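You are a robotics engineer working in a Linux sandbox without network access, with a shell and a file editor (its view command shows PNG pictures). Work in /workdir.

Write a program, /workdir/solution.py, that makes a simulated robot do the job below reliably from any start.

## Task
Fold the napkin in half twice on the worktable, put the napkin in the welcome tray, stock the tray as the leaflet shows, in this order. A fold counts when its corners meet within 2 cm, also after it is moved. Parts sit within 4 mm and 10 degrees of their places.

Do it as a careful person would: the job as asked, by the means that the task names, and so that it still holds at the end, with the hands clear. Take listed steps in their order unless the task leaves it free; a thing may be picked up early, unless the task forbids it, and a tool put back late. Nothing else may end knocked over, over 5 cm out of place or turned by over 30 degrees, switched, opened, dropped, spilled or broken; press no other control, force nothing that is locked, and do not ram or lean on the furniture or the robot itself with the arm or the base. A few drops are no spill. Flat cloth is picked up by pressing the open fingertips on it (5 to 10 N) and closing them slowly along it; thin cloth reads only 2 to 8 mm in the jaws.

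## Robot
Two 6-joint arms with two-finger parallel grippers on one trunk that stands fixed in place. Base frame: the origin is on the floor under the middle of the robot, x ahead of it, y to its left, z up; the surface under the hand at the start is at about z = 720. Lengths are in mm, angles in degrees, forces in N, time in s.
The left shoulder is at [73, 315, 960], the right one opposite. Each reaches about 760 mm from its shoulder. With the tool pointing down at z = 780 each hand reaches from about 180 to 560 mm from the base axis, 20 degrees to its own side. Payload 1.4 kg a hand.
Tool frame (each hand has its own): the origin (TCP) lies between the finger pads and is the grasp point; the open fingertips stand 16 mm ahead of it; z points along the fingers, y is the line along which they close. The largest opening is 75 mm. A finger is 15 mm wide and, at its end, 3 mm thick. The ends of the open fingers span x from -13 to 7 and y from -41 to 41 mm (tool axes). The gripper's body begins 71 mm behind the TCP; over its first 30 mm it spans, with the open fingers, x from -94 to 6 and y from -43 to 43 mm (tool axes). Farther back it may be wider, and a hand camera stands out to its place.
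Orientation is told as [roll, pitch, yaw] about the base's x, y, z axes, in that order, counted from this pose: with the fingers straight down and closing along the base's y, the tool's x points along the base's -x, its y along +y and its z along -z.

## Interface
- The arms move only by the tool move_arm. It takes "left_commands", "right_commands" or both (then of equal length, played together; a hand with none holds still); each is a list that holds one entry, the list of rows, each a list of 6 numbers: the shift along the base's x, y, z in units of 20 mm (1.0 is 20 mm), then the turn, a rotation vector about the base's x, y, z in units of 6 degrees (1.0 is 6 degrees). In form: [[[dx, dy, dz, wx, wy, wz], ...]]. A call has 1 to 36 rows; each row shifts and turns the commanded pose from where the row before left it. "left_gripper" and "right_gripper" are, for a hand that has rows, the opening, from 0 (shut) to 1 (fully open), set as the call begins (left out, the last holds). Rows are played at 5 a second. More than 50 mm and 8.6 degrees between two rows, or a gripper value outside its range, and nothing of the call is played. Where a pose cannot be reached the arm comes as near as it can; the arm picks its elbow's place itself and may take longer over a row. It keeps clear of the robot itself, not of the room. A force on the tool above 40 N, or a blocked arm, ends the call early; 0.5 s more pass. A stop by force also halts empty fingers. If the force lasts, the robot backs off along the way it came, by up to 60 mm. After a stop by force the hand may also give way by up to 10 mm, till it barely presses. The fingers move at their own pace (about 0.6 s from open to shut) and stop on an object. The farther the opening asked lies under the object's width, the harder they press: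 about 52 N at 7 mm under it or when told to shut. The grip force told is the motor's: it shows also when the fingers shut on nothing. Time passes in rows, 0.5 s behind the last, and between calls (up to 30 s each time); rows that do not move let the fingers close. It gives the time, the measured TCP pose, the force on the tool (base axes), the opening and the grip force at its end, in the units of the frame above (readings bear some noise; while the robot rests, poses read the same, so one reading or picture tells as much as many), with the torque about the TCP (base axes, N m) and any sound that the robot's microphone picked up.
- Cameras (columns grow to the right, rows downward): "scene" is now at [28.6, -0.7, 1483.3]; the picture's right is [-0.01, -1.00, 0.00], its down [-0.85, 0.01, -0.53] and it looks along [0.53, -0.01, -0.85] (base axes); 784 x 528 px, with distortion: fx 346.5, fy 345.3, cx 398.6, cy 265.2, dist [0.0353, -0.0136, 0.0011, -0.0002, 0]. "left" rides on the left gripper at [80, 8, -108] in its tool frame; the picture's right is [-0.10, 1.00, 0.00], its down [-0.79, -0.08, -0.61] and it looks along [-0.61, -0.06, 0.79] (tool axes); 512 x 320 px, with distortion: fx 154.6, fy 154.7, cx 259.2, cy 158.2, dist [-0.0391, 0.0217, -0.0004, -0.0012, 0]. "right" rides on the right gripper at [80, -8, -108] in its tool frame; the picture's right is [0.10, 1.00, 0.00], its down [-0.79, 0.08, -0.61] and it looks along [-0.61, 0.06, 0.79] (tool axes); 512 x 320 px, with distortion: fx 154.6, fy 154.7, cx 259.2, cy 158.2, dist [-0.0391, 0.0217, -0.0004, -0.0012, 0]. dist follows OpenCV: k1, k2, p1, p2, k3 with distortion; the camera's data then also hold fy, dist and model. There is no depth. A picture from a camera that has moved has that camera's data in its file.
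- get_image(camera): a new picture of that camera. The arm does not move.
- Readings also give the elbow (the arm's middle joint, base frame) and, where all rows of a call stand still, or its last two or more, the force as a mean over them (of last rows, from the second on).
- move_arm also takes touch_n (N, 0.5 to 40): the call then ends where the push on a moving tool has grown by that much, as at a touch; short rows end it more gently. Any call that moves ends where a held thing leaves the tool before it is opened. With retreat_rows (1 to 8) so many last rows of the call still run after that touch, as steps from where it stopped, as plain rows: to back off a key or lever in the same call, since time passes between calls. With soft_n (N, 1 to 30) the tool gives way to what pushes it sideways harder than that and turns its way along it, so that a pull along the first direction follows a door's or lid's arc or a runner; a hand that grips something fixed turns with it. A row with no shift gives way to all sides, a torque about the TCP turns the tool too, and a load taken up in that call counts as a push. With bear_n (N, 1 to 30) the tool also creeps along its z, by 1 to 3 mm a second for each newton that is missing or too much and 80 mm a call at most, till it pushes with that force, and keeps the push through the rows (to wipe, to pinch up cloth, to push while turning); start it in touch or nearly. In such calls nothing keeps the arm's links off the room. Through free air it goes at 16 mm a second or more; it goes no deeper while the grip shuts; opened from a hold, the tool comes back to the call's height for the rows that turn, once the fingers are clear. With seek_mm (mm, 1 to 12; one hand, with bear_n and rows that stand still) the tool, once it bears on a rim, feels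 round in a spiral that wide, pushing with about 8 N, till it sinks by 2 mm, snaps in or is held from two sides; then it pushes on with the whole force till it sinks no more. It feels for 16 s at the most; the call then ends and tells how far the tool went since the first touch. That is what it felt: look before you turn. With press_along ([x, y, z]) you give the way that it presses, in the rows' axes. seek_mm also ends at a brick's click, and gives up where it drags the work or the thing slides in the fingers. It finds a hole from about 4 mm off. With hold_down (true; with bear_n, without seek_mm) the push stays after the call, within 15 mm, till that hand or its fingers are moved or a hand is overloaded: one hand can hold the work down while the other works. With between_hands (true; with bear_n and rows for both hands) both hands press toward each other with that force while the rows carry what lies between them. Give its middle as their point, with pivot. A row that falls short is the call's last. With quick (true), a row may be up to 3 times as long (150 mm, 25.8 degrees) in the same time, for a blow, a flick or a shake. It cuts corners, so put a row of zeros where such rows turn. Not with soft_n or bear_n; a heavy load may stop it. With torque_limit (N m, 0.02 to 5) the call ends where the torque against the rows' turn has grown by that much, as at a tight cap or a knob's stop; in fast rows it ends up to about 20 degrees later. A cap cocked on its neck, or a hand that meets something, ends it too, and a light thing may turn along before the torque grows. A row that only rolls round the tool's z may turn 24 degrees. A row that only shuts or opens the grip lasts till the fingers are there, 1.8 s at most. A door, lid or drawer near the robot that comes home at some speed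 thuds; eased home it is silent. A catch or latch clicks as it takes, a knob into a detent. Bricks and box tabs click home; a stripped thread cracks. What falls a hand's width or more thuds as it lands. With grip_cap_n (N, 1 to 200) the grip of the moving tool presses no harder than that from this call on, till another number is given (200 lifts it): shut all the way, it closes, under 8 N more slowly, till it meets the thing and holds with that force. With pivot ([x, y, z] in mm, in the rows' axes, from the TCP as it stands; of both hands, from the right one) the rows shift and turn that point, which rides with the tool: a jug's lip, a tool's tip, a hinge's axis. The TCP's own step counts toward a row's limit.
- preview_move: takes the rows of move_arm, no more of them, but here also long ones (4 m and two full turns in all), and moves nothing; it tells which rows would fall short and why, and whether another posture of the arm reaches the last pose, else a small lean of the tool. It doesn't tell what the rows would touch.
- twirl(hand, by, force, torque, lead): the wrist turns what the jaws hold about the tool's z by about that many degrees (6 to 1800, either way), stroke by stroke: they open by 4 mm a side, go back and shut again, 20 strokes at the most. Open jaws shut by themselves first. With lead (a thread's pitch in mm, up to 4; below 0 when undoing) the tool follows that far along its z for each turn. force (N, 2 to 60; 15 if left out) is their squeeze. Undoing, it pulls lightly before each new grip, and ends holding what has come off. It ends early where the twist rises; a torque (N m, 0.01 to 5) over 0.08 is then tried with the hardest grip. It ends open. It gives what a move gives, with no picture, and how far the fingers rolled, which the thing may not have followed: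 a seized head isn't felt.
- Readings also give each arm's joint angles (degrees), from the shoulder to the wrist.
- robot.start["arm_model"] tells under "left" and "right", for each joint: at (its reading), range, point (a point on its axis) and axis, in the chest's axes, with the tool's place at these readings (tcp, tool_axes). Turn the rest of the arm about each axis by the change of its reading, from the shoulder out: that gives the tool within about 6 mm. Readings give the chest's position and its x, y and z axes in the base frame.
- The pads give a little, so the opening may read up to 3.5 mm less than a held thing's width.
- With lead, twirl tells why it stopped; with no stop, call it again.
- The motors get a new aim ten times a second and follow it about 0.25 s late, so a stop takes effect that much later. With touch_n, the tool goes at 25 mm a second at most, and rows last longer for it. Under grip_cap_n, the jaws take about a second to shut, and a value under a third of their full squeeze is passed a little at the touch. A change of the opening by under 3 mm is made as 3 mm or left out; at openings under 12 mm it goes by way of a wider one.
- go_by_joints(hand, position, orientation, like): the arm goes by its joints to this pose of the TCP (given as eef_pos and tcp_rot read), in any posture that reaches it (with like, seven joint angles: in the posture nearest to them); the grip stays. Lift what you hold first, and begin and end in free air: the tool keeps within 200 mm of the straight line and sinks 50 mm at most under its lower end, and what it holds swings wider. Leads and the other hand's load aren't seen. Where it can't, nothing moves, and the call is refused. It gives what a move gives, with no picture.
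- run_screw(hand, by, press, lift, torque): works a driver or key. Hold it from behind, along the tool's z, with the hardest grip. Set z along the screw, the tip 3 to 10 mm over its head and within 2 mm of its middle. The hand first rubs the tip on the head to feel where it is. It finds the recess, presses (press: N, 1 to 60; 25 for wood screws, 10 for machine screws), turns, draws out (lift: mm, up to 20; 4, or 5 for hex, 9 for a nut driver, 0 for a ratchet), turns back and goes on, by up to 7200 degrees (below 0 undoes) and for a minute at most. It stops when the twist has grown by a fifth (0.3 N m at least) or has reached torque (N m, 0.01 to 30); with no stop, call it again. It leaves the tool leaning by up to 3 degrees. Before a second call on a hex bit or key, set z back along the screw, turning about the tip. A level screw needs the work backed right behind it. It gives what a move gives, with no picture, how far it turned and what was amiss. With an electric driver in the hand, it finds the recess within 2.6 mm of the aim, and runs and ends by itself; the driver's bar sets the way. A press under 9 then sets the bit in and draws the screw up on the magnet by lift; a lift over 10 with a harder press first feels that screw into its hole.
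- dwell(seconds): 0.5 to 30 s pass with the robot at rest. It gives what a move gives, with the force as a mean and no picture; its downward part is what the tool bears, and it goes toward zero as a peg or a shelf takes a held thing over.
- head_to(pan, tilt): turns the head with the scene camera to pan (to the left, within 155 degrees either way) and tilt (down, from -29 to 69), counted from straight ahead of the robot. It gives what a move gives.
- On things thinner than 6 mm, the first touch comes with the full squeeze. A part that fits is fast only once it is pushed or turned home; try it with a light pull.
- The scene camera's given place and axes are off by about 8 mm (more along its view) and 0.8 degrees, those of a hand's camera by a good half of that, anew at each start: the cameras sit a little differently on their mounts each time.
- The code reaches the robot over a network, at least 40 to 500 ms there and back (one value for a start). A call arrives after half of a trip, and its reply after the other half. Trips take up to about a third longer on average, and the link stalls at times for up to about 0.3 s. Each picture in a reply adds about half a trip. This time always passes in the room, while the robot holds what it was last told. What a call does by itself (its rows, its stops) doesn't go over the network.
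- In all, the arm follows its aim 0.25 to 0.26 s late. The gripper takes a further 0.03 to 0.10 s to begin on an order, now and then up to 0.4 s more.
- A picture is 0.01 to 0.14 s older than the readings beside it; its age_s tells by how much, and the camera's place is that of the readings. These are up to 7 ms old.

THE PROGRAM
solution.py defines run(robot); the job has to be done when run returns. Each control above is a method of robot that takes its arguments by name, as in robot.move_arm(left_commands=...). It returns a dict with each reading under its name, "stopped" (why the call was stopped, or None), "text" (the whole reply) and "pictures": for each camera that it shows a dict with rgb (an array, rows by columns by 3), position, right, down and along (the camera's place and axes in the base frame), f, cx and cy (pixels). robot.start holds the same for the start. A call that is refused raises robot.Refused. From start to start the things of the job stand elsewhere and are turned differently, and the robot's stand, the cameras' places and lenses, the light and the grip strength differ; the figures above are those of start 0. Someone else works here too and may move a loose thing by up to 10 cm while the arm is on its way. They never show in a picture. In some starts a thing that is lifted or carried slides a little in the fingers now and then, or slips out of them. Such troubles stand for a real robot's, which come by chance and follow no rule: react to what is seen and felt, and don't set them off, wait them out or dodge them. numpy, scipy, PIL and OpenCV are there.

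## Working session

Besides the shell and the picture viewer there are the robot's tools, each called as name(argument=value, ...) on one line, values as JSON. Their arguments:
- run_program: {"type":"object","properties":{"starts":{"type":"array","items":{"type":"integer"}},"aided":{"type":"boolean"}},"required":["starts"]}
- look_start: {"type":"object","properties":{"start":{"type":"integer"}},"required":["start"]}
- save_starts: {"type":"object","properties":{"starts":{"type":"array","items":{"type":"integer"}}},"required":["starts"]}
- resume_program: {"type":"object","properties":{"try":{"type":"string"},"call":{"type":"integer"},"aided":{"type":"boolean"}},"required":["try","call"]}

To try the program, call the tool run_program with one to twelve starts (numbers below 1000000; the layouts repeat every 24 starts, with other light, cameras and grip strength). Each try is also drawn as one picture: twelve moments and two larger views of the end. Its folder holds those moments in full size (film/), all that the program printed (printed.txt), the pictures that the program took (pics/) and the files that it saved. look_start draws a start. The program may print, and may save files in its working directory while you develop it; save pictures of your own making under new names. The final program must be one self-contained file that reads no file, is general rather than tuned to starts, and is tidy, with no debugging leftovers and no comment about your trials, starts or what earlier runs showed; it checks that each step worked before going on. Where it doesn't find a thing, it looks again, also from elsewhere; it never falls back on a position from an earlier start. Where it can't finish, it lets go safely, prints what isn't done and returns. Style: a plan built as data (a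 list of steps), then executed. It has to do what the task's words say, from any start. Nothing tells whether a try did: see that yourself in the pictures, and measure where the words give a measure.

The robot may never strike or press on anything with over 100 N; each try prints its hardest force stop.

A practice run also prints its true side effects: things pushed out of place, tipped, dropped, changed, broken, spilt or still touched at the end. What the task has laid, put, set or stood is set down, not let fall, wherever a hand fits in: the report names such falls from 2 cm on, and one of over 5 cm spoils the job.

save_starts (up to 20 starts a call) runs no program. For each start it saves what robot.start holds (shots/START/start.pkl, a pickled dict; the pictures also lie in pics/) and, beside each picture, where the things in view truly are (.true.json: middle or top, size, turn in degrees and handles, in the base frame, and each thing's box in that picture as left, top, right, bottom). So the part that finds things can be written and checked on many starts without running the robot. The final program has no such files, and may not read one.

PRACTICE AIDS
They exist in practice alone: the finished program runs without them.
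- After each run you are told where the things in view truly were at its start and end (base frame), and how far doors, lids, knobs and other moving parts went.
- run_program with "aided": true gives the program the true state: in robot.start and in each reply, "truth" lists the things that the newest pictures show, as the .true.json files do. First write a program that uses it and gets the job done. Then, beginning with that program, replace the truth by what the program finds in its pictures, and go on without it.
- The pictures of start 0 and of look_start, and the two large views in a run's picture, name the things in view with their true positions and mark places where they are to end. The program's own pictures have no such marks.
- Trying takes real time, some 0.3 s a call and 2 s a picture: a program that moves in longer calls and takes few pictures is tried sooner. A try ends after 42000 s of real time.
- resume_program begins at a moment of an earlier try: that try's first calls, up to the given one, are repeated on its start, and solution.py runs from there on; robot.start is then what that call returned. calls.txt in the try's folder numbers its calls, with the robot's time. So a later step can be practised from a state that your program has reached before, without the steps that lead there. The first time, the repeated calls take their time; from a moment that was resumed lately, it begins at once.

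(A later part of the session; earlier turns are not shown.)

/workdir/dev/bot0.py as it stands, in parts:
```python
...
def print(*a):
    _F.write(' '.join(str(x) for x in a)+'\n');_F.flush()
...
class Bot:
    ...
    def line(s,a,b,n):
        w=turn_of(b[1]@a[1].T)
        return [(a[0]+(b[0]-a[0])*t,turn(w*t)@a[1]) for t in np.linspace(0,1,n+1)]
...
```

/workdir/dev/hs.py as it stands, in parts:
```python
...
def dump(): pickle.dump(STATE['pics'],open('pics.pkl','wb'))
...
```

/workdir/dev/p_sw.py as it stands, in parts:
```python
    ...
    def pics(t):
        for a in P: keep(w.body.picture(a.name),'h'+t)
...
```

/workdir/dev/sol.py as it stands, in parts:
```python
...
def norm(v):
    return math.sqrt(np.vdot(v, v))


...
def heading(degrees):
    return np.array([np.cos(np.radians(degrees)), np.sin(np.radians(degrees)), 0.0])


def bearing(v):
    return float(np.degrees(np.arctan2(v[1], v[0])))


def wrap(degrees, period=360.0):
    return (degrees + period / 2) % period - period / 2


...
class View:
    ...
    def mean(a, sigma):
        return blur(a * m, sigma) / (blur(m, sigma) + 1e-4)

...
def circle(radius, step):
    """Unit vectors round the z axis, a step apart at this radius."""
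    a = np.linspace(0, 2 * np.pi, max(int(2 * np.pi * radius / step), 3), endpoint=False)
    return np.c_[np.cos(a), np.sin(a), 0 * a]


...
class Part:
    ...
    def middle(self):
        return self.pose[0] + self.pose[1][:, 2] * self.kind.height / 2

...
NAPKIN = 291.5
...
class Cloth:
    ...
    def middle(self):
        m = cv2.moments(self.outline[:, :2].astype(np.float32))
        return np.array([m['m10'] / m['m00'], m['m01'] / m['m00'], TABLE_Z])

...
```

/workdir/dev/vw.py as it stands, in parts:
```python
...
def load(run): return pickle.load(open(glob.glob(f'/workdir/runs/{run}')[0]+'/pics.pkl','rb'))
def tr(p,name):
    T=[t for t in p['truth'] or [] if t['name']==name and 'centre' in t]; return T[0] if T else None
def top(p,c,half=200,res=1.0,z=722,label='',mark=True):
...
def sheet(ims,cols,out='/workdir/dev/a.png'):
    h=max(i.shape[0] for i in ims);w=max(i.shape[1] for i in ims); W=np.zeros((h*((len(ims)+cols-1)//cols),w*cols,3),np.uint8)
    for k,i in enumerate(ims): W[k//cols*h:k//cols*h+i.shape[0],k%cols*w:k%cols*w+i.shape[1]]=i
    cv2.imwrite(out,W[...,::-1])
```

View /workdir/dev/b.png

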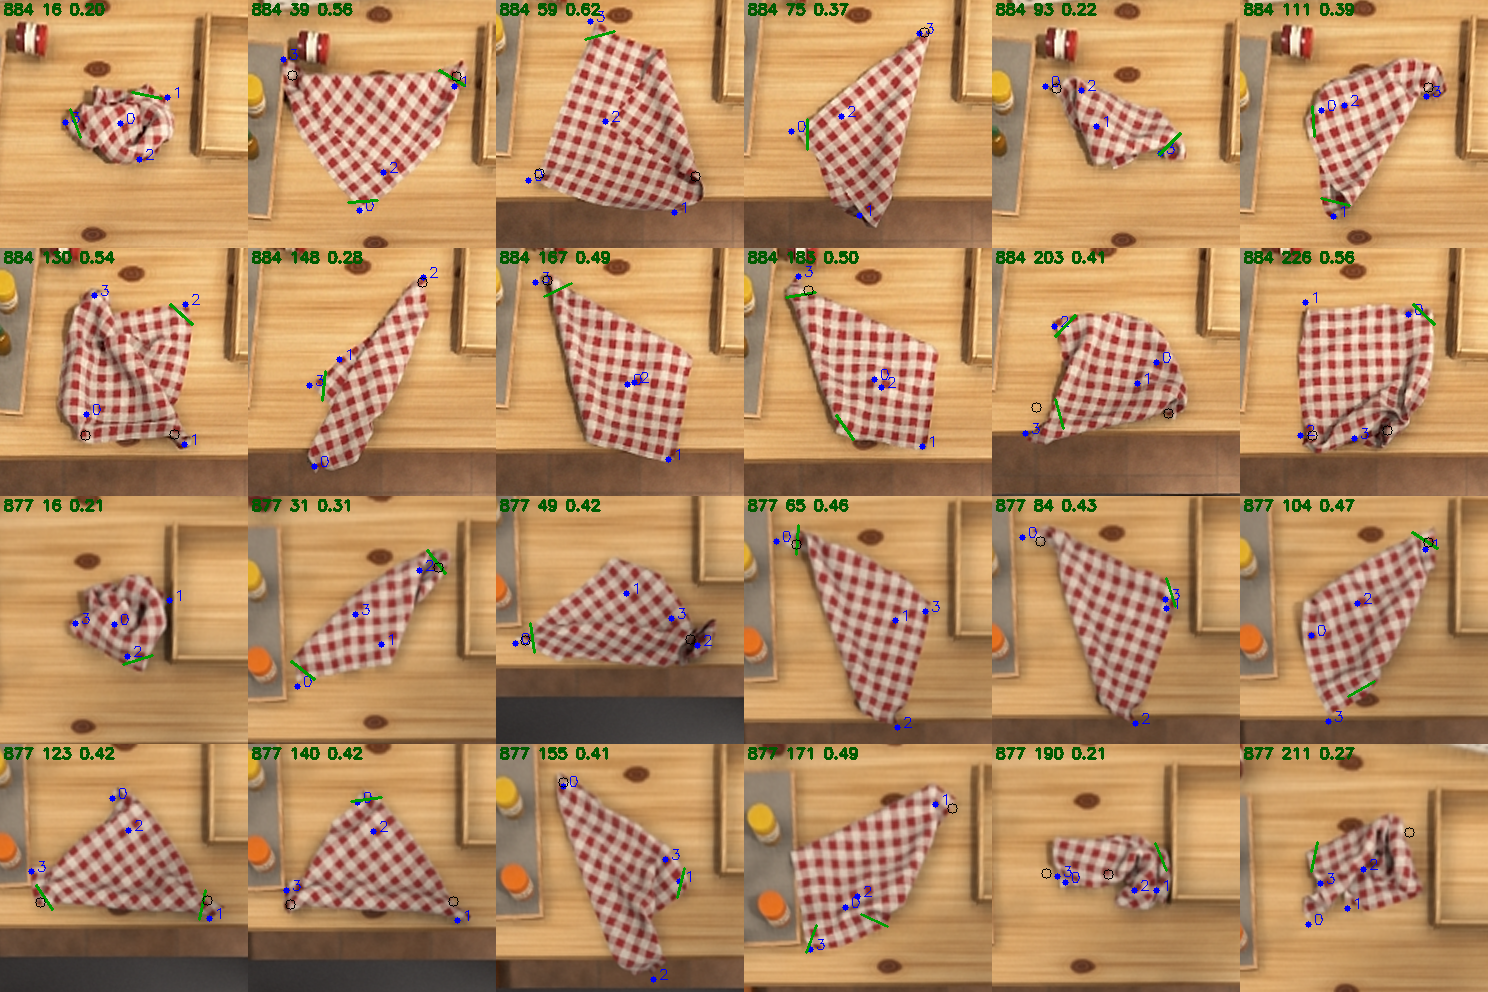

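View /workdir/dev/a.png

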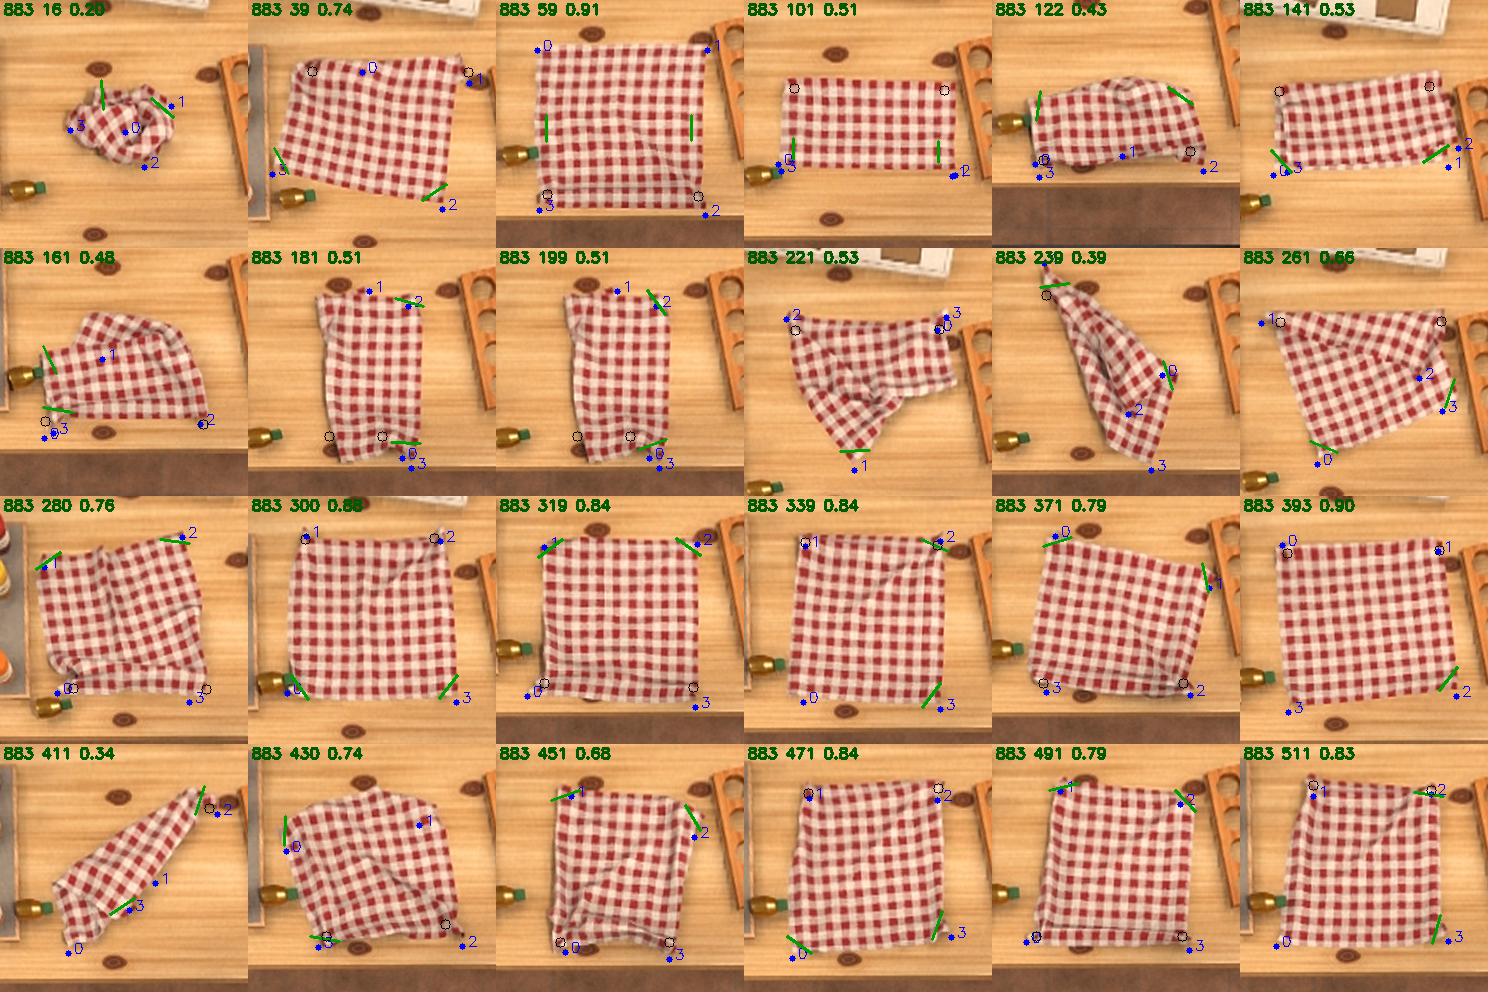

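```bash
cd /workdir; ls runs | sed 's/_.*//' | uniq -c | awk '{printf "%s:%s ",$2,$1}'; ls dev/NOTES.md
```

```text
(no output)
```

```bash
cd /workdir; for r in 070 072 073 075 078 079 080 081; do d=$(ls -d runs/${r}_* | head -1); echo $d; grep -vE "look|grip|NAP |  " $d/log.txt | head -5 | cut -c1-170; done
```

```text
runs/070_start624
[0 0s 0r] VARIANT dict(pkl='067_start624/quarter123.pkl',steps=[('squeeze',[156,148,140,132,124])])
[4 306s 10r] SEE start area 0.25 sides [146. 137. 130. 166.] true 0.24 [23, 29, 4, 7, 25, 27] [2. 2. 3. 7.]
[4 306s 10r] RES start 29 [[-3, 10, 2], [2, -12, 2], [6, -12, 3], [-6, 14, 7]] [146. 137. 130. 166.]
[4 306s 10r] LEAN 25
[38 356s 135r] SEE squeeze area 0.25 sides [149. 136. 132. 164.] true 0.25 [22, 27, 5, 5, 25, 24] [2. 2. 3. 7.]
runs/072_start624
[0 0s 0r] VARIANT dict(pkl='067_start624/half97.pkl',P=dict(out=.6))
[2 226s 2r] SEE swivel area 0.48 sides [290. 138. 290. 138.] true 0.5 [293, 294, 4, 5, 297, 290] [1. 1. 1. 4.]
[2 226s 2r] NOTE ('snap', [2.9, 5.8])
[37 286s 276r] SEE fold2 area 0.26 sides [167. 139. 137. 158.] true 0.26 [22, 19, 7, 11, 29, 13] [2. 2. 3. 6.]
[37 286s 276r] RES 29 [[-9, 12, 2], [3, -6, 2], [9, -10, 3], [-2, 4, 6]]
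runs/073_start624
[0 0s 0r] VARIANT dict(pkl='067_start624/half97.pkl',P=dict(out=.6,opc=44,fc=10,insc=14))
[2 226s 2r] SEE swivel area 0.48 sides [290. 138. 290. 138.] true 0.5 [293, 294, 4, 5, 297, 290] [1. 1. 1. 4.]
[2 226s 2r] NOTE ('snap', [2.9, 5.8])
[38 282s 248r] SEE fold2 area 0.27 sides [155. 139. 155. 152.] true 0.27 [11, 11, 3, 9, 12, 11] [1. 1. 1. 8.]
[38 282s 248r] RES 12 [[-5, -5, 1], [0, 5, 1], [3, 4, 1], [1, -4, 8]]
runs/075_start720
[0 0s 591r] VARIANT dict(pkl='074_start720/half92.pkl',ang=60)
[2 220s 593r] SEE swivel area 0.49 sides [289. 138. 294. 140.] true 0.5 [13, 3, 288, 296, 298, 286] [1. 3. 3. 1.]
[14 241s 644r] MID lifted [[-5, -7, -8], [-4, -6, -6]] [[168, -160, 3], [181, -159, 1]] [1.7, 1.3] nib [413.1 141.5 834.5]
[25 256s 721r] MID far [[-6, -5, 0], [-5, -3, 1]] [[-165, 36, 2], [-205, 22, 1]] [1.7, 1.3] nib [504.8 -51.5 839.6]
[39 276s 782r] SEE fold2 area 0.28 sides [150. 165. 147. 153.] true 0.27 [41, 10, 31, 35, 37, 21] [1. 1. 4. 2.]
runs/078_start722
[0 0s 1r] VARIANT dict(pkl='074_start722/half89.pkl',top=(2,3),until=1,P=dict(ff=27))
[2 242s 3r] SEE swivel area 0.49 sides [289. 140. 295. 140.] true 0.51 [293, 292, 10, 6, 289, 296] [1. 3. 4. 5.]
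runs/079_start722
[0 0s 1r] VARIANT dict(pkl='074_start722/half89.pkl',top=(2,3),until=1,roll=2)
[2 242s 3r] SEE swivel area 0.49 sides [289. 140. 295. 140.] true 0.51 [293, 292, 10, 6, 289, 296] [1. 3. 4. 5.]
runs/080_start722
[0 0s 1r] VARIANT dict(pkl='074_start722/half89.pkl',top=(2,3),until=1,fx=-5)
[2 242s 4r] SEE swivel area 0.49 sides [289. 140. 295. 140.] true 0.51 [293, 292, 10, 6, 289, 296] [1. 3. 4. 5.]
runs/081_start722
[0 0s 1r] VARIANT dict(pkl='074_start722/half89.pkl')
[2 242s 3r] SEE swivel area 0.49 sides [289. 140. 295. 140.] true 0.51 [293, 292, 10, 6, 289, 296] [1. 3. 4. 5.]
[2 242s 3r] MID plan [(-37, 40), (89, 45)] held [[-17.0, -22.0, 4.0], [-20.0, -13.0, 3.0]] pair2 [-3.4 -2.4 -4. ]
[9 266s 54r] MID shut 4.0 [5.7 7.4 1.6] 5.4 [ 6.9 -3.3 -0.4]
[10 268s 65r] MID lifted 3.6 [-2.9 12.1 31.5] 2.5 [-5.3 -2.9 26.2]
```

```bash
cd /workdir; for r in 057 058 060 066 067 074; do echo "== $r"; for d in runs/${r}_*; do echo -n "${d: -3}: "; grep -E "SEE" $d/log.txt | awk '{printf "%s%s ", substr($5,1,2)=="sp"?"":substr($5,1,5), substr($7,2)}' | cut -c1-150; echo; done; done
```

```text
 spread (held half on top)
== 057
240: .2 .61 .73 .88 .87 .89 .86 .9 .84 .85 .88 .83 .83 .83 .83 .83 .83 .83 .83 .83 .83 .83 .83 .83 .83 .83 

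241: .2 .53 .83 .23 .46 .37 .62 .76 .93 fold1.5 fold2.27 tray0, 

242: .2 .79 .79 .79 .79 .79 .77 .82 .93 .92 .92 .95 .91 .88 .83 .82 .81 .81 .81 .81 .81 .81 .81 .81 .81 .81 .81 .81 .81 .81 .81 .81 

243: .2 .63 .61 .59 .34 .58 .58 .69 .68 .74 .72 .72 .81 .8 .84 .8 .9 .86 .85 

247: .2 .63 .87 .86 .86 .86 .86 .86 .86 .86 .86 .84 .83 .82 .91 fold1.47 .4 .5 .68 .69 .82 .86 .85 

248: .2 .5 .48 .9 .77 .79 .89 .87 .83 .89 .92 .93 .86 .85 .83 .82 .79 .81 .95 .83 

250: .2 .58 .87 .87 .84 .87 .85 .88 .88 .88 .88 .9 .89 .91 .95 .91 .92 .59 .67 

254: .2 .78 .78 .67 .81 .81 .81 .81 .81 .81 .81 .81 .81 .81 .81 .81 .81 .81 .81 .81 .81 .81 .81 .81 .81 .81 .81 .81 .81 .81 .81 .81 .81 .81 .81 .81 .81 .81

255: .2 .61 .64 .86 .85 .7 .76 .81 .8 .77 .78 .79 .8 .79 .84 .87 .84 .79 

258: .2 .59 .92 fold1.51 fold2.23 tray1, .24 .24 .29 .35 .67 .92 fold1.5 fold2.26 tray, 

260: .2 .39 .41 .62 .37 .45 .47 .43 .39 .38 .63 .82 .82 .68 .66 .32 .49 

261: .2 .64 .69 .71 .86 .79 .65 .58 .35 .34 .27 .22 

== 058
288: .2 .62 .95 fold1.52 fold2.25 .41 .41 .53 .91 .98 fold1.51 fold2.24 

303: .2 .56 .57 .57 .8 .2 .31 .38 .26 .25 .23 .24 

315: .2 .6 .81 .93 fold1.51 .91 .97 fold1.5 .93 fold1.51 .86 .95 fold1.5 fold2.24 tray6, 

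322: .19 .54 .62 .2 .21 .35 .4 .59 .83 .83 

341: .2 .62 .69 .9 fold1.49 fold2.27 .59 .59 .6 .8 .8 .83 .83 .83 .9 

352: .2 .2 .44 .69 .85 .91 .94 fold1.51 .51 .48 .48 .49 .4 .37 

369: .2 .52 .6 .87 .97 fold1.52 fold2.27 .37 .7 .71 

378: .2 .6 .16 .2 .35 .39 .59 .8 .81 .84 

385: .2 .44 .88 .83 .97 fold1.5 fold2.25 .19 .32 .29 .5 

405: .2 .59 .9 fold1.51 fold2.25 .36 .59 .68 .68 .77 .89 .9 

422: .2 .74 .77 .84 .83 .89 fold1.48 .48 .47 .32 .29 

431: .2 .42 .75 .64 .93 fold1.51 fold2.26 tray, 

== 060
480: .2 .37 .71 .69 .69 .69 .56 .52 .71 .93 fold1.5 swive.49 fold2.31 

489: .2 .53 .6 .86 .9 .88 .79 .84 .78 .78 .91 .9 .82 .87 .87 

503: .2 .64 .91 fold1.54 swive.53 .53 .54 .51 .51 .52 .68 .68 .8 .64 .77 .8 .79 .79 .94 fold1.5 swive.46 

507: .2 .58 .73 .61 .85 .9 .94 fold1.49 swive.48 .48 .47 .4 .35 .42 .48 

514: .2 .6 .95 fold1.5 swive.5 .5 .47 .48 .49 .42 .44 .74 .86 .88 fold1.5 swive.5 fold2.47 

525: .2 .6 .92 fold1.5 swive.5 .5 .31 .3 .59 .81 .63 .45 .47 .43 .57 

532: .2 .53 .87 .88 fold1.49 swive.47 fold2.26 .25 .3 .25 .42 .5 .66 .83 .95 .95 .95 .95 .95 .95 .95 .95 .95 .95 .95 .95 .95 .95 .95 .95 .95 .95 .95 .95 .9

536: .2 .63 .71 .93 .93 .93 .93 .93 .93 .93 .93 .93 .93 .93 .93 .93 .93 .93 .93 .93 .93 .93 .93 .93 .93 .93 .93 .93 .93 .93 .93 .93 .93 .93 .93 .93 .93 .93

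546: .2 .55 .56 .55 .76 .96 fold1.49 swive.5 fold2.26 .52 .58 .82 .92 fold1.5 swive.5 fold2.21 

554: .19 .42 .36 .46 .57 .57 .76 .76 .82 .8 .8 .8 .93 fold1.5 swive.49 fold2.3 

557: .2 .57 .78 .97 fold1.49 swive.49 .49 .47 .46 .47 .48 .69 .91 fold1.49 swive.48 .48 .49 

567: .2 .54 .76 .85 .84 .84 .86 .9 .77 .58 .58 .7 .3 .74 .93 fold1.51 swive.47 

== 066
600: 
601: 
602: 
603: 
604: 
605: 
606: 
607: 
== 067
624: .2 .52 .92 fold1.49 swive.48 fold2.25 tray5, .39 .59 .84 .92 .92 .95 fold1.5 swive.49 fold2.28 

626: .2 .63 .92 fold1.49 swive.49 fold2.24 .38 .31 .3 .49 .84 .93 fold1.52 swive.5 fold2.27 

628: .2 .55 .89 .0 .0 .98 fold1.51 swive.51 .27 .27 .19 .45 .67 

632: .2 .64 .88 .96 .96 fold1.52 .98 fold1.5 swive.5 .5 .48 .53 .78 .91 fold1.52 

634: .2 .81 .9 fold1.49 swive.49 fold2.25 tray1, .31 .51 .91 fold1.5 swive.51 fold2.27 

640: .2 .61 .88 .84 .8 .82 .82 .83 .74 .76 .76 .72 

649: .2 .19 .67 .9 .96 .96 .91 .95 .95 .97 fold1.51 swive.49 fold2.25 

651: .2 .21 .63 .96 fold1.51 swive.51 fold2.27 tray3, .45 .43 .73 .9 .94 fold1.52 .9 

653: .2 .65 .91 fold1.53 .3 .43 .61 .95 fold1.52 swive.53 fold2.27 tray2, 

657: .2 .73 .72 .93 fold1.5 swive.48 fold2.25 tray5, .23 .35 .36 .61 .58 .58 

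662: .2 .62 .6 .57 .54 .3 .53 .55 .64 .54 

665: .2 .78 .85 .89 .87 .95 .93 .93 .95 fold1.51 swive.5 .5 .53 .48 

== 074
720: .2 .85 .94 fold1.5 swive.49 fold2.26 .35 .6 .74 .74 .58 .86 .8 

722: .2 .54 .94 fold1.49 swive.49 fold2.26 .37 .76 .89 .9 .86 

724: .2 .52 .91 .87 .85 .85 .78 .83 .83 .87 .81 .83 

727: .2 .69 .86 .95 fold1.5 swive.48 .48 .39 .56 .95 fold1.51 swive.49 .49 .39 

730: .2 .83 .74 .97 fold1.5 swive.5 fold2.28 .59 .61 .89 .85 

734: .2 .21 .57 .39 .37 .4 .4 .34 .52 .92 fold1.5 .5 .22 

745: .2 .19 .6 .87 .92 .92 fold1.5 swive.49 fold2.36 .41 .74 .91 .98 fold1.49 swive.49 fold2.25 pat.25 tray, 

747: .2 .59 .9 .94 fold1.5 swive.5 fold2.37 .41 .74 .93 fold1.5 swive.49 fold2.28 

749: .2 .36 .69 .88 .92 .97 .89 .96 .91 .96 .91 .95 .92 .98 fold1.5 

752: .2 .26 .43 .71 .78 .84 .87 .28 .41 .39 

756: .2 .86 .85 .84 .91 .86 .92 .89 .9 .87 .9 .2 .41 

761: .2 .77 .89 .94 .96 fold1.49 swive.5 fold2.27 pat.27 .53 .43 .39 .39 
```

```bash
cd /workdir; ls -l --time-style=full-iso runs/07[6-9]_*/log.txt runs/08[01]_*/log.txt | awk '{print $7,$9}'; sed -n '/^\[280 /,/^\[339 /p' runs/084_start883/log.txt | grep -vE "NAP|OBSERVE" | cut -c1-260 | sed 's/np.float64//g; s/array//g'; echo; sed -n '/^\[485 /,/^\[505 /p' runs/084_start870/log.txt | grep -vE "NAP|OBSERVE" | cut -c1-260 | sed 's/np.float64//g; s/array//g'
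```

```text
01:20:20.997833268 runs/076_start720/log.txt
01:41:15.229886170 runs/077_start722/log.txt
01:44:32.501894490 runs/078_start722/log.txt
01:47:04.309900893 runs/079_start722/log.txt
01:50:25.401909375 runs/080_start722/log.txt
02:56:07.250075636 runs/081_start722/log.txt
[280 687s 1423r] CLOTH area 0.76 sides [226. 259. 274. 269.] blunt [16.  5.  7.  8.] gaps [223, 281, 240, 225, 344, 338] xy 344 z [13, 1, 1, 1]
[280 687s 1424r] PLAN 13 [('l', ([607., 169., 720.]), 35, 30), ('r', ([639., -46., 720.]), -7, 35)]
[282 697s 1431r]   look left fit 0.85 innov [ 1.9 -2.3  5.1] [-0.   1.5  0.3] resid [ 0.2 -0.1  0.3] at [612.  168.3 816.6] [35.9 30.  -0.6] mount [ 2.1 -0.1 -8.2] 0.96
[283 697s 1432r]   look right fit 0.92 innov [ 2.6 -0.2 -0.4] [0.6 0.2 0.5] resid [ 0. -0.  0.] at [638.4 -36.8 804. ] [-6.9 34.4  2.6] mount [-4.8 -0.6  0.5] 0.98
[289 712s 1461r]   grip left 2.5 6.5N nib [602.3 172.1 717.7] [34.2 31.3  2.2] F [-2.5  1.  13.3] right 2.1 55.4N nib [638.6 -35.2 720.8] [-8.1 36.2  1.4] F [ 0.1  0.6 11.7]
[296 734s 1517r]   grip left 29.8 0.0N nib [665.8 125.6 728.6] [ 32.2  24.6 -25.8] F [ 1.4 -1.3  1.5] right 30.0 0.1N nib [ 667.2 -104.2  729.1] [-21.3  27.9  21.8] F [1.2 0.  2. ]
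[300 742s 1527r] CLOTH area 0.88 sides [273. 262. 269. 289.] blunt [ 9.  2. 15. 13.] gaps [278, 276, 229, 285, 373, 380] xy 380 z [23, 3, 1, 1]
[300 742s 1527r] PLAN 14 [('l', ([412., 131., 720.]), -55, -15), ('r', ([ 413., -121.,  720.]), 52, 15)]
[302 752s 1534r]   look left fit 0.82 innov [ 0.  -0.6 -3.8] [-0.7  0.2 -0.1] resid [-0.   0.  -0.2] at [404.7 130.3 795.9] [-55.  -16.    0.3] mount [ 2.1 -0.1 -8.2] 0.96
[303 752s 1535r]   look right fit 0.70 innov [ 1.   1.3 -1.7] [0.2 0.1 0.4] resid [ 0.2  0.1 -0.2] at [ 410.4 -115.3  801.3] [52.3 14.3  1. ] mount [-4.8 -0.6  0.5] 0.98
[308 766s 1567r]   grip left 3.2 9.5N nib [410.6 128.6 721.5] [-54.9 -15.2   0.2] F [ 0.2 -1.5 11.3] right 5.1 6.3N nib [ 411.6 -121.5  719.8] [51.9 14.7 -0.1] F [ 0.4  0.1 13.7]
[315 789s 1618r]   grip left 29.8 0.0N nib [357.6 123.6 728.4] [-54.8  11.5   4. ] F [-0.6 -0.4  1.8] right 30.2 0.1N nib [ 354.4 -134.3  723.3] [52.4  9.6 -5. ] F [ 1.3 -0.1  3.6]
[319 798s 1629r] CLOTH area 0.84 sides [267. 261. 279. 261.] blunt [ 6.  1. 10.  1.] gaps [262, 277, 261, 284, 390, 375] xy 390 z [17, 1, 1, 1]
[319 798s 1630r] PLAN 15 [('l', ([587., 113., 720.]), 37, 25), ('r', ([ 589., -122.,  720.]), -35, 20)]
[321 808s 1637r]   look left fit 0.79 innov [ 5.3 -5.9 -5.3] [0.1 1.2 0.3] resid [ 0.8 -1.2 -0. ] at [592.8 111.9 798.7] [37.2 24.6  0.3] mount [ 2.1 -0.1 -8.2] 0.96
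[322 808s 1638r]   look right fit 0.66 innov [ 0.8  2.3 -2. ] [ 0.  -0.5 -0.4] resid [-0.1  0.6 -0.7] at [ 592.9 -114.6  803.7] [-35.3  20.1   2.4] mount [-4.8 -0.6  0.5] 0.98
[328 819s 1656r]   grip left 2.9 54.2N nib [587.7 101.9 711.8] [36.7 23.8 -2.2] F [ 0.2 -1.1  7. ] right 1.9 54.7N nib [ 592.6 -107.8  719.6] [-35.6  20.5   2.5] F [4.4 2.9 7. ]
[335 840s 1705r]   grip left 30.0 0.0N nib [628.9 128.3 727.8] [ 38.   16.  -19.1] F [ 0.1 -0.2  1.9] right 29.8 0.1N nib [ 620.8 -132.8  724.4] [-38.2  14.   18. ] F [1.4 0.8 3. ]

[485 1057s 1527r] CLOTH area 0.89 sides [252. 284. 271. 291.] blunt [2. 1. 3. 6.] gaps [288, 255, 284, 290, 393, 396] xy 396 z [1, 1, 1, 1]
[485 1057s 1527r] PLAN 15 [('l', ([565., 191., 720.]), 45, 10), ('r', ([581., -68., 720.]), -20, 25)]
[487 1065s 1533r]   look left fit 0.73 innov [1.3 0.5 0.3] [0.2 0.2 0.2] resid [0.1 0.  0. ] at [569.4 193.5 808.3] [45.3 11.1 -1.5] mount [-7.8 -2.  -3. ] 0.99
[488 1065s 1533r]   look right fit 0.90 innov [3.  1.1 2.8] [-0.  -0.1 -0. ] resid [0.1 0.  0.1] at [582.4 -61.5 808.9] [-21.8  28.5   5.3] mount [ 2.3  2.  -4. ] 0.94
[494 1082s 1556r]   grip left 1.4 51.3N nib [566.1 188.9 719.5] [45.5 10.5  0. ] F [0.9 1.6 5.8] right 2.2 11.7N nib [586.1 -53.6 719.8] [-20.7  26.4   2.2] F [-6.  -2.1  8.4]
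[501 1104s 1598r]   grip left 30.4 0.0N nib [608.9 192.1 735.1] [ 36.9  14.  -14.1] F [ 4.7 -0.1 -0.4] right 30.2 0.0N nib [609.9 -68.6 730.4] [-26.5  16.5  18.6] F [-5.2 -1.1  0.7]
```

```bash
cd /workdir/dev; cat > t125.py <<'EOF'
from vw import *
ims=[]
for a in sys.argv[1:]:
    r,k=a.split(':'); P=load(r)
    for n in map(int,k.split(',')):
        p=[p for p in P if p['tag']=='scene' and p['n']==n][-1]
        c=p['cloth'].middle; im=top(p,c,185,1.0,723,f"{r[-3:]} {p['n']} {p['cloth'].area/NAPKIN**2:.2f} {tr(p,'napkin')['lies_open']}")
        f=lambda k:(int((c[1]+185-k[1])),int((c[0]+185-k[0])))
        for q in p.get('pinches',[]):
            y=heading(q.yaw+90)*q.opening/2; cv2.line(im,f(q.point-y),f(q.point+y),(0,160,0),2)
        for g in p.get('grips',[]): cv2.circle(im,f(g),5,(0,0,0),1)
        ims.append(im)
sheet(ims,4)
EOF
python t125.py 084_start883:319,339,451,471,491,511 084_start870:485,505,584,604,668,688
```

```text
(no output)
```

View /workdir/dev/a.png

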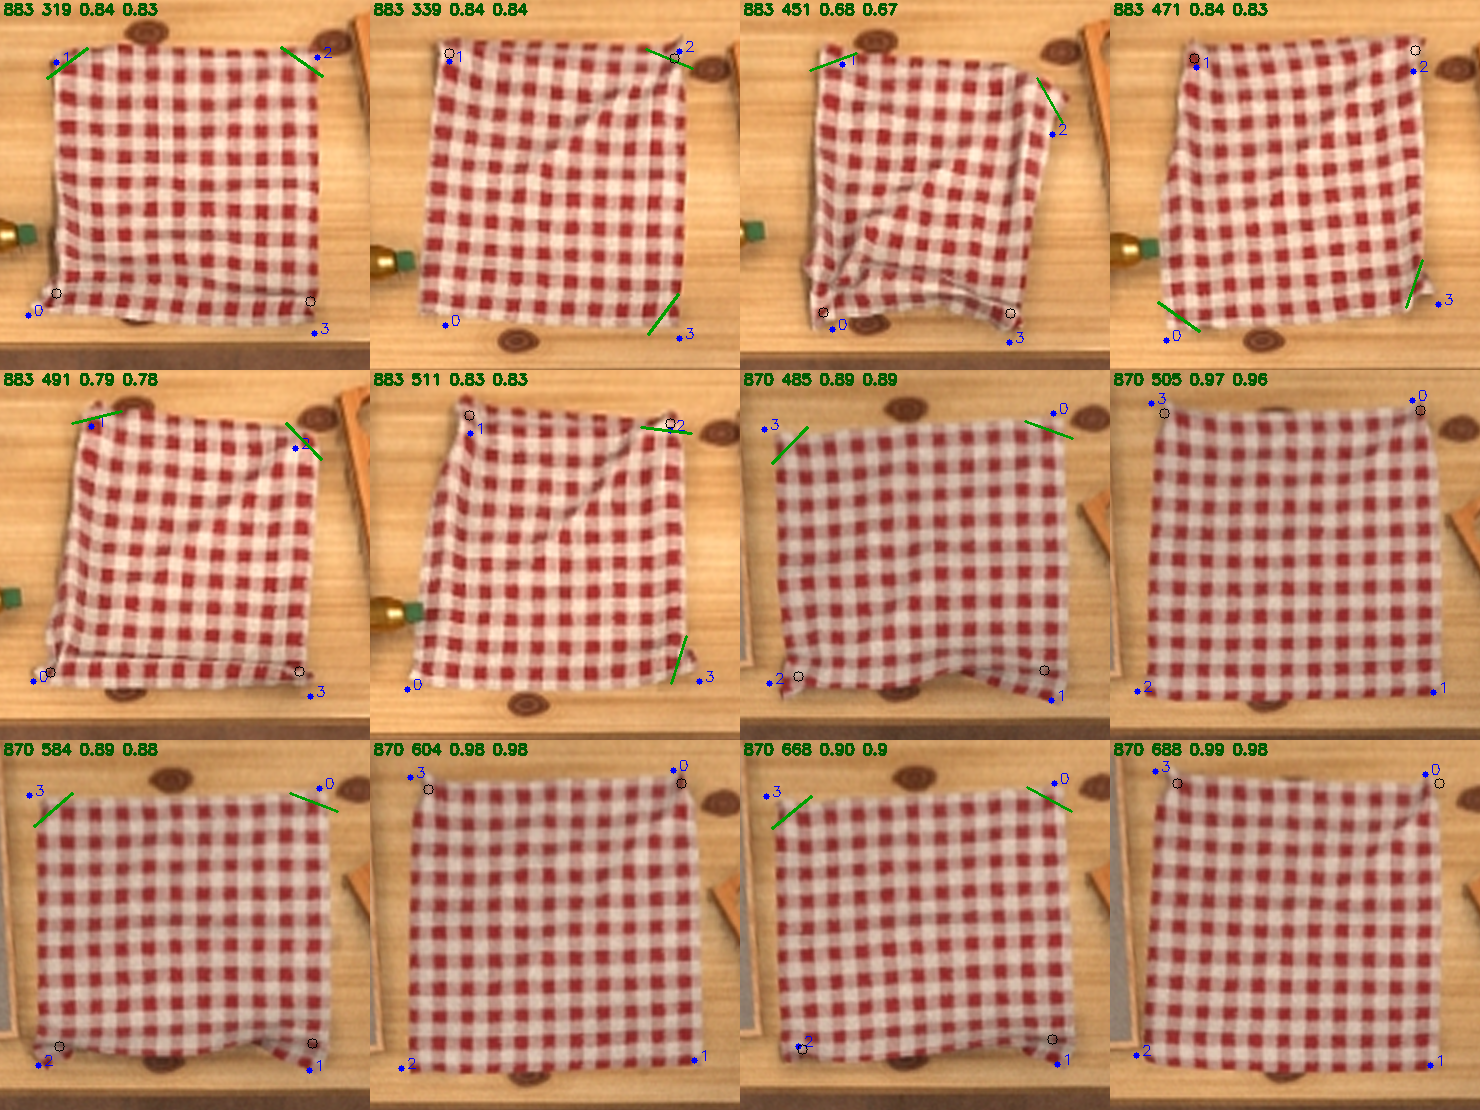

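```bash
cd /workdir/dev; cat > t126.py <<'EOF'
from vw import *
import collections
rows=[]
for r in sorted(glob.glob('/workdir/runs/0[678][074]_*')):
    if r[14:17] not in('060','067','074','084'): continue
    P=pickle.load(open(r+'/pics.pkl','rb'))
    S=[p for p in P if p.get('cloth') is not None and 'grips' in p and tr(p,'napkin')]
    for a,b in zip(S,S[1:]):
        pin=a.get('pinches')
        if not pin or len(pin)!=2 or any(getattr(q,'exact',0) or q.opening!=50 for q in pin) or len(b['grips'])!=2: continue
        if norm(np.array(b['grips'])-np.array(a['grips'] if len(a['grips'])==2 else 0))<1e-6: continue
        ta,tb=tr(a,'napkin'),tr(b,'napkin'); T=[t for t in a['truth'] if t['name']=='worktable']
        if not T: continue
        near=T[0]['top'][0]-400
        off=b['cloth'].middle-tb['centre']; off[2]=0; off=np.clip(off,-12,12)*(tb['lies_open']>.8)
        A,B=np.array(ta['own_corners'],float)+off,np.array(tb['own_corners'],float)+off
        d=[np.linalg.norm((A-q.point)[:,:2],axis=1) for q in pin]; i,j=d[0].argmin(),d[1].argmin()
        adj=(i-j)%2==1 and max(d[0][i],d[1][j])<50
        g=np.mean(b['grips'],0); away=g[0]>b['cloth'].middle[0]
        k,l=(2*i-j)%4,(2*j-i)%4
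        spin=wrap(bearing(pin[0].point-pin[1].point)-90)
        rows.append((r[14:17]+r[-3:],b['n'],near,away,adj,ta['lies_open'],tb['lies_open'],norm(A[i]-A[j]),norm(B[k]-B[l]),norm(B[i]-B[j]),norm(B[i]-B[k]),norm(B[j]-B[l]),spin,d[0][i],d[1][j]))
pickle.dump(rows,open('lays.pkl','wb'))
G=collections.defaultdict(list)
for x in rows:
    if x[4]: G[(('away' if x[3] else 'toward'),x[2] if x[3] else 0,'hem>275' if x[7]>275 else 'hem>240' if x[7]>240 else 'hem short')].append(x)
    else: G[('notadj',0,'away' if x[3] else 'toward')].append(x)
for k,v in sorted(G.items()):
    o=np.array([x[6] for x in v]); t=np.array([x[8] for x in v])
    print(k,len(v),'before %.2f'%np.mean([x[5] for x in v]),'after',np.percentile(o,[10,25,50,75,90]).round(2),'>=.92: %.2f'%(o>=.92).mean(),'trail>280: %.2f'%(t>280).mean())
EOF
python t126.py
```

```text
Traceback (most recent call last):
  File "/workdir/dev/t126.py", line 6, in <module>
    P=pickle.load(open(r+'/pics.pkl','rb'))
EOFError: Ran out of input
```

```bash
cd /workdir/dev; sed -i "s/^    P=pickle.load(open(r+'\/pics.pkl','rb'))/    try: P=pickle.load(open(r+'\/pics.pkl','rb'))\n    except Exception as e: print(r[-12:],type(e).__name__); continue/" t126.py; python t126.py 2>&1 | tail -30
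```

```text
060_start536 EOFError
('away', 210.0, 'hem short') 4 before 0.56 after [0.6 0.6 0.7 0.8 0.8] >=.92: 0.00 trail>280: 0.25
('away', 210.0, 'hem>240') 8 before 0.75 after [0.7 0.8 0.8 0.8 0.8] >=.92: 0.12 trail>280: 0.50
('away', 210.0, 'hem>275') 7 before 0.78 after [0.8 0.8 0.8 0.8 0.9] >=.92: 0.14 trail>280: 0.57
('away', 260.0, 'hem short') 6 before 0.50 after [0.7 0.7 0.8 0.8 0.8] >=.92: 0.00 trail>280: 0.17
('away', 260.0, 'hem>240') 13 before 0.74 after [0.8 0.8 0.9 0.9 0.9] >=.92: 0.31 trail>280: 0.54
('away', 260.0, 'hem>275') 26 before 0.86 after [0.9 0.9 0.9 0.9 1. ] >=.92: 0.65 trail>280: 0.58
('away', 310.0, 'hem short') 8 before 0.70 after [0.6 0.8 0.8 0.9 0.9] >=.92: 0.25 trail>280: 0.38
('away', 310.0, 'hem>240') 14 before 0.74 after [0.7 0.8 0.9 0.9 0.9] >=.92: 0.14 trail>280: 0.57
('away', 310.0, 'hem>275') 12 before 0.86 after [0.9 0.9 0.9 1.  1. ] >=.92: 0.50 trail>280: 0.75
('notadj', 0, 'away') 123 before 0.36 after [0.3 0.4 0.5 0.6 0.7] >=.92: 0.00 trail>280: 0.49
('notadj', 0, 'toward') 38 before 0.44 after [0.3 0.4 0.5 0.6 0.7] >=.92: 0.03 trail>280: 0.21
('toward', 0, 'hem short') 20 before 0.58 after [0.5 0.5 0.6 0.8 0.8] >=.92: 0.00 trail>280: 0.10
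('toward', 0, 'hem>240') 22 before 0.79 after [0.6 0.7 0.8 0.8 0.9] >=.92: 0.05 trail>280: 0.32
('toward', 0, 'hem>275') 56 before 0.70 after [0.7 0.8 0.9 0.9 0.9] >=.92: 0.16 trail>280: 0.54
```

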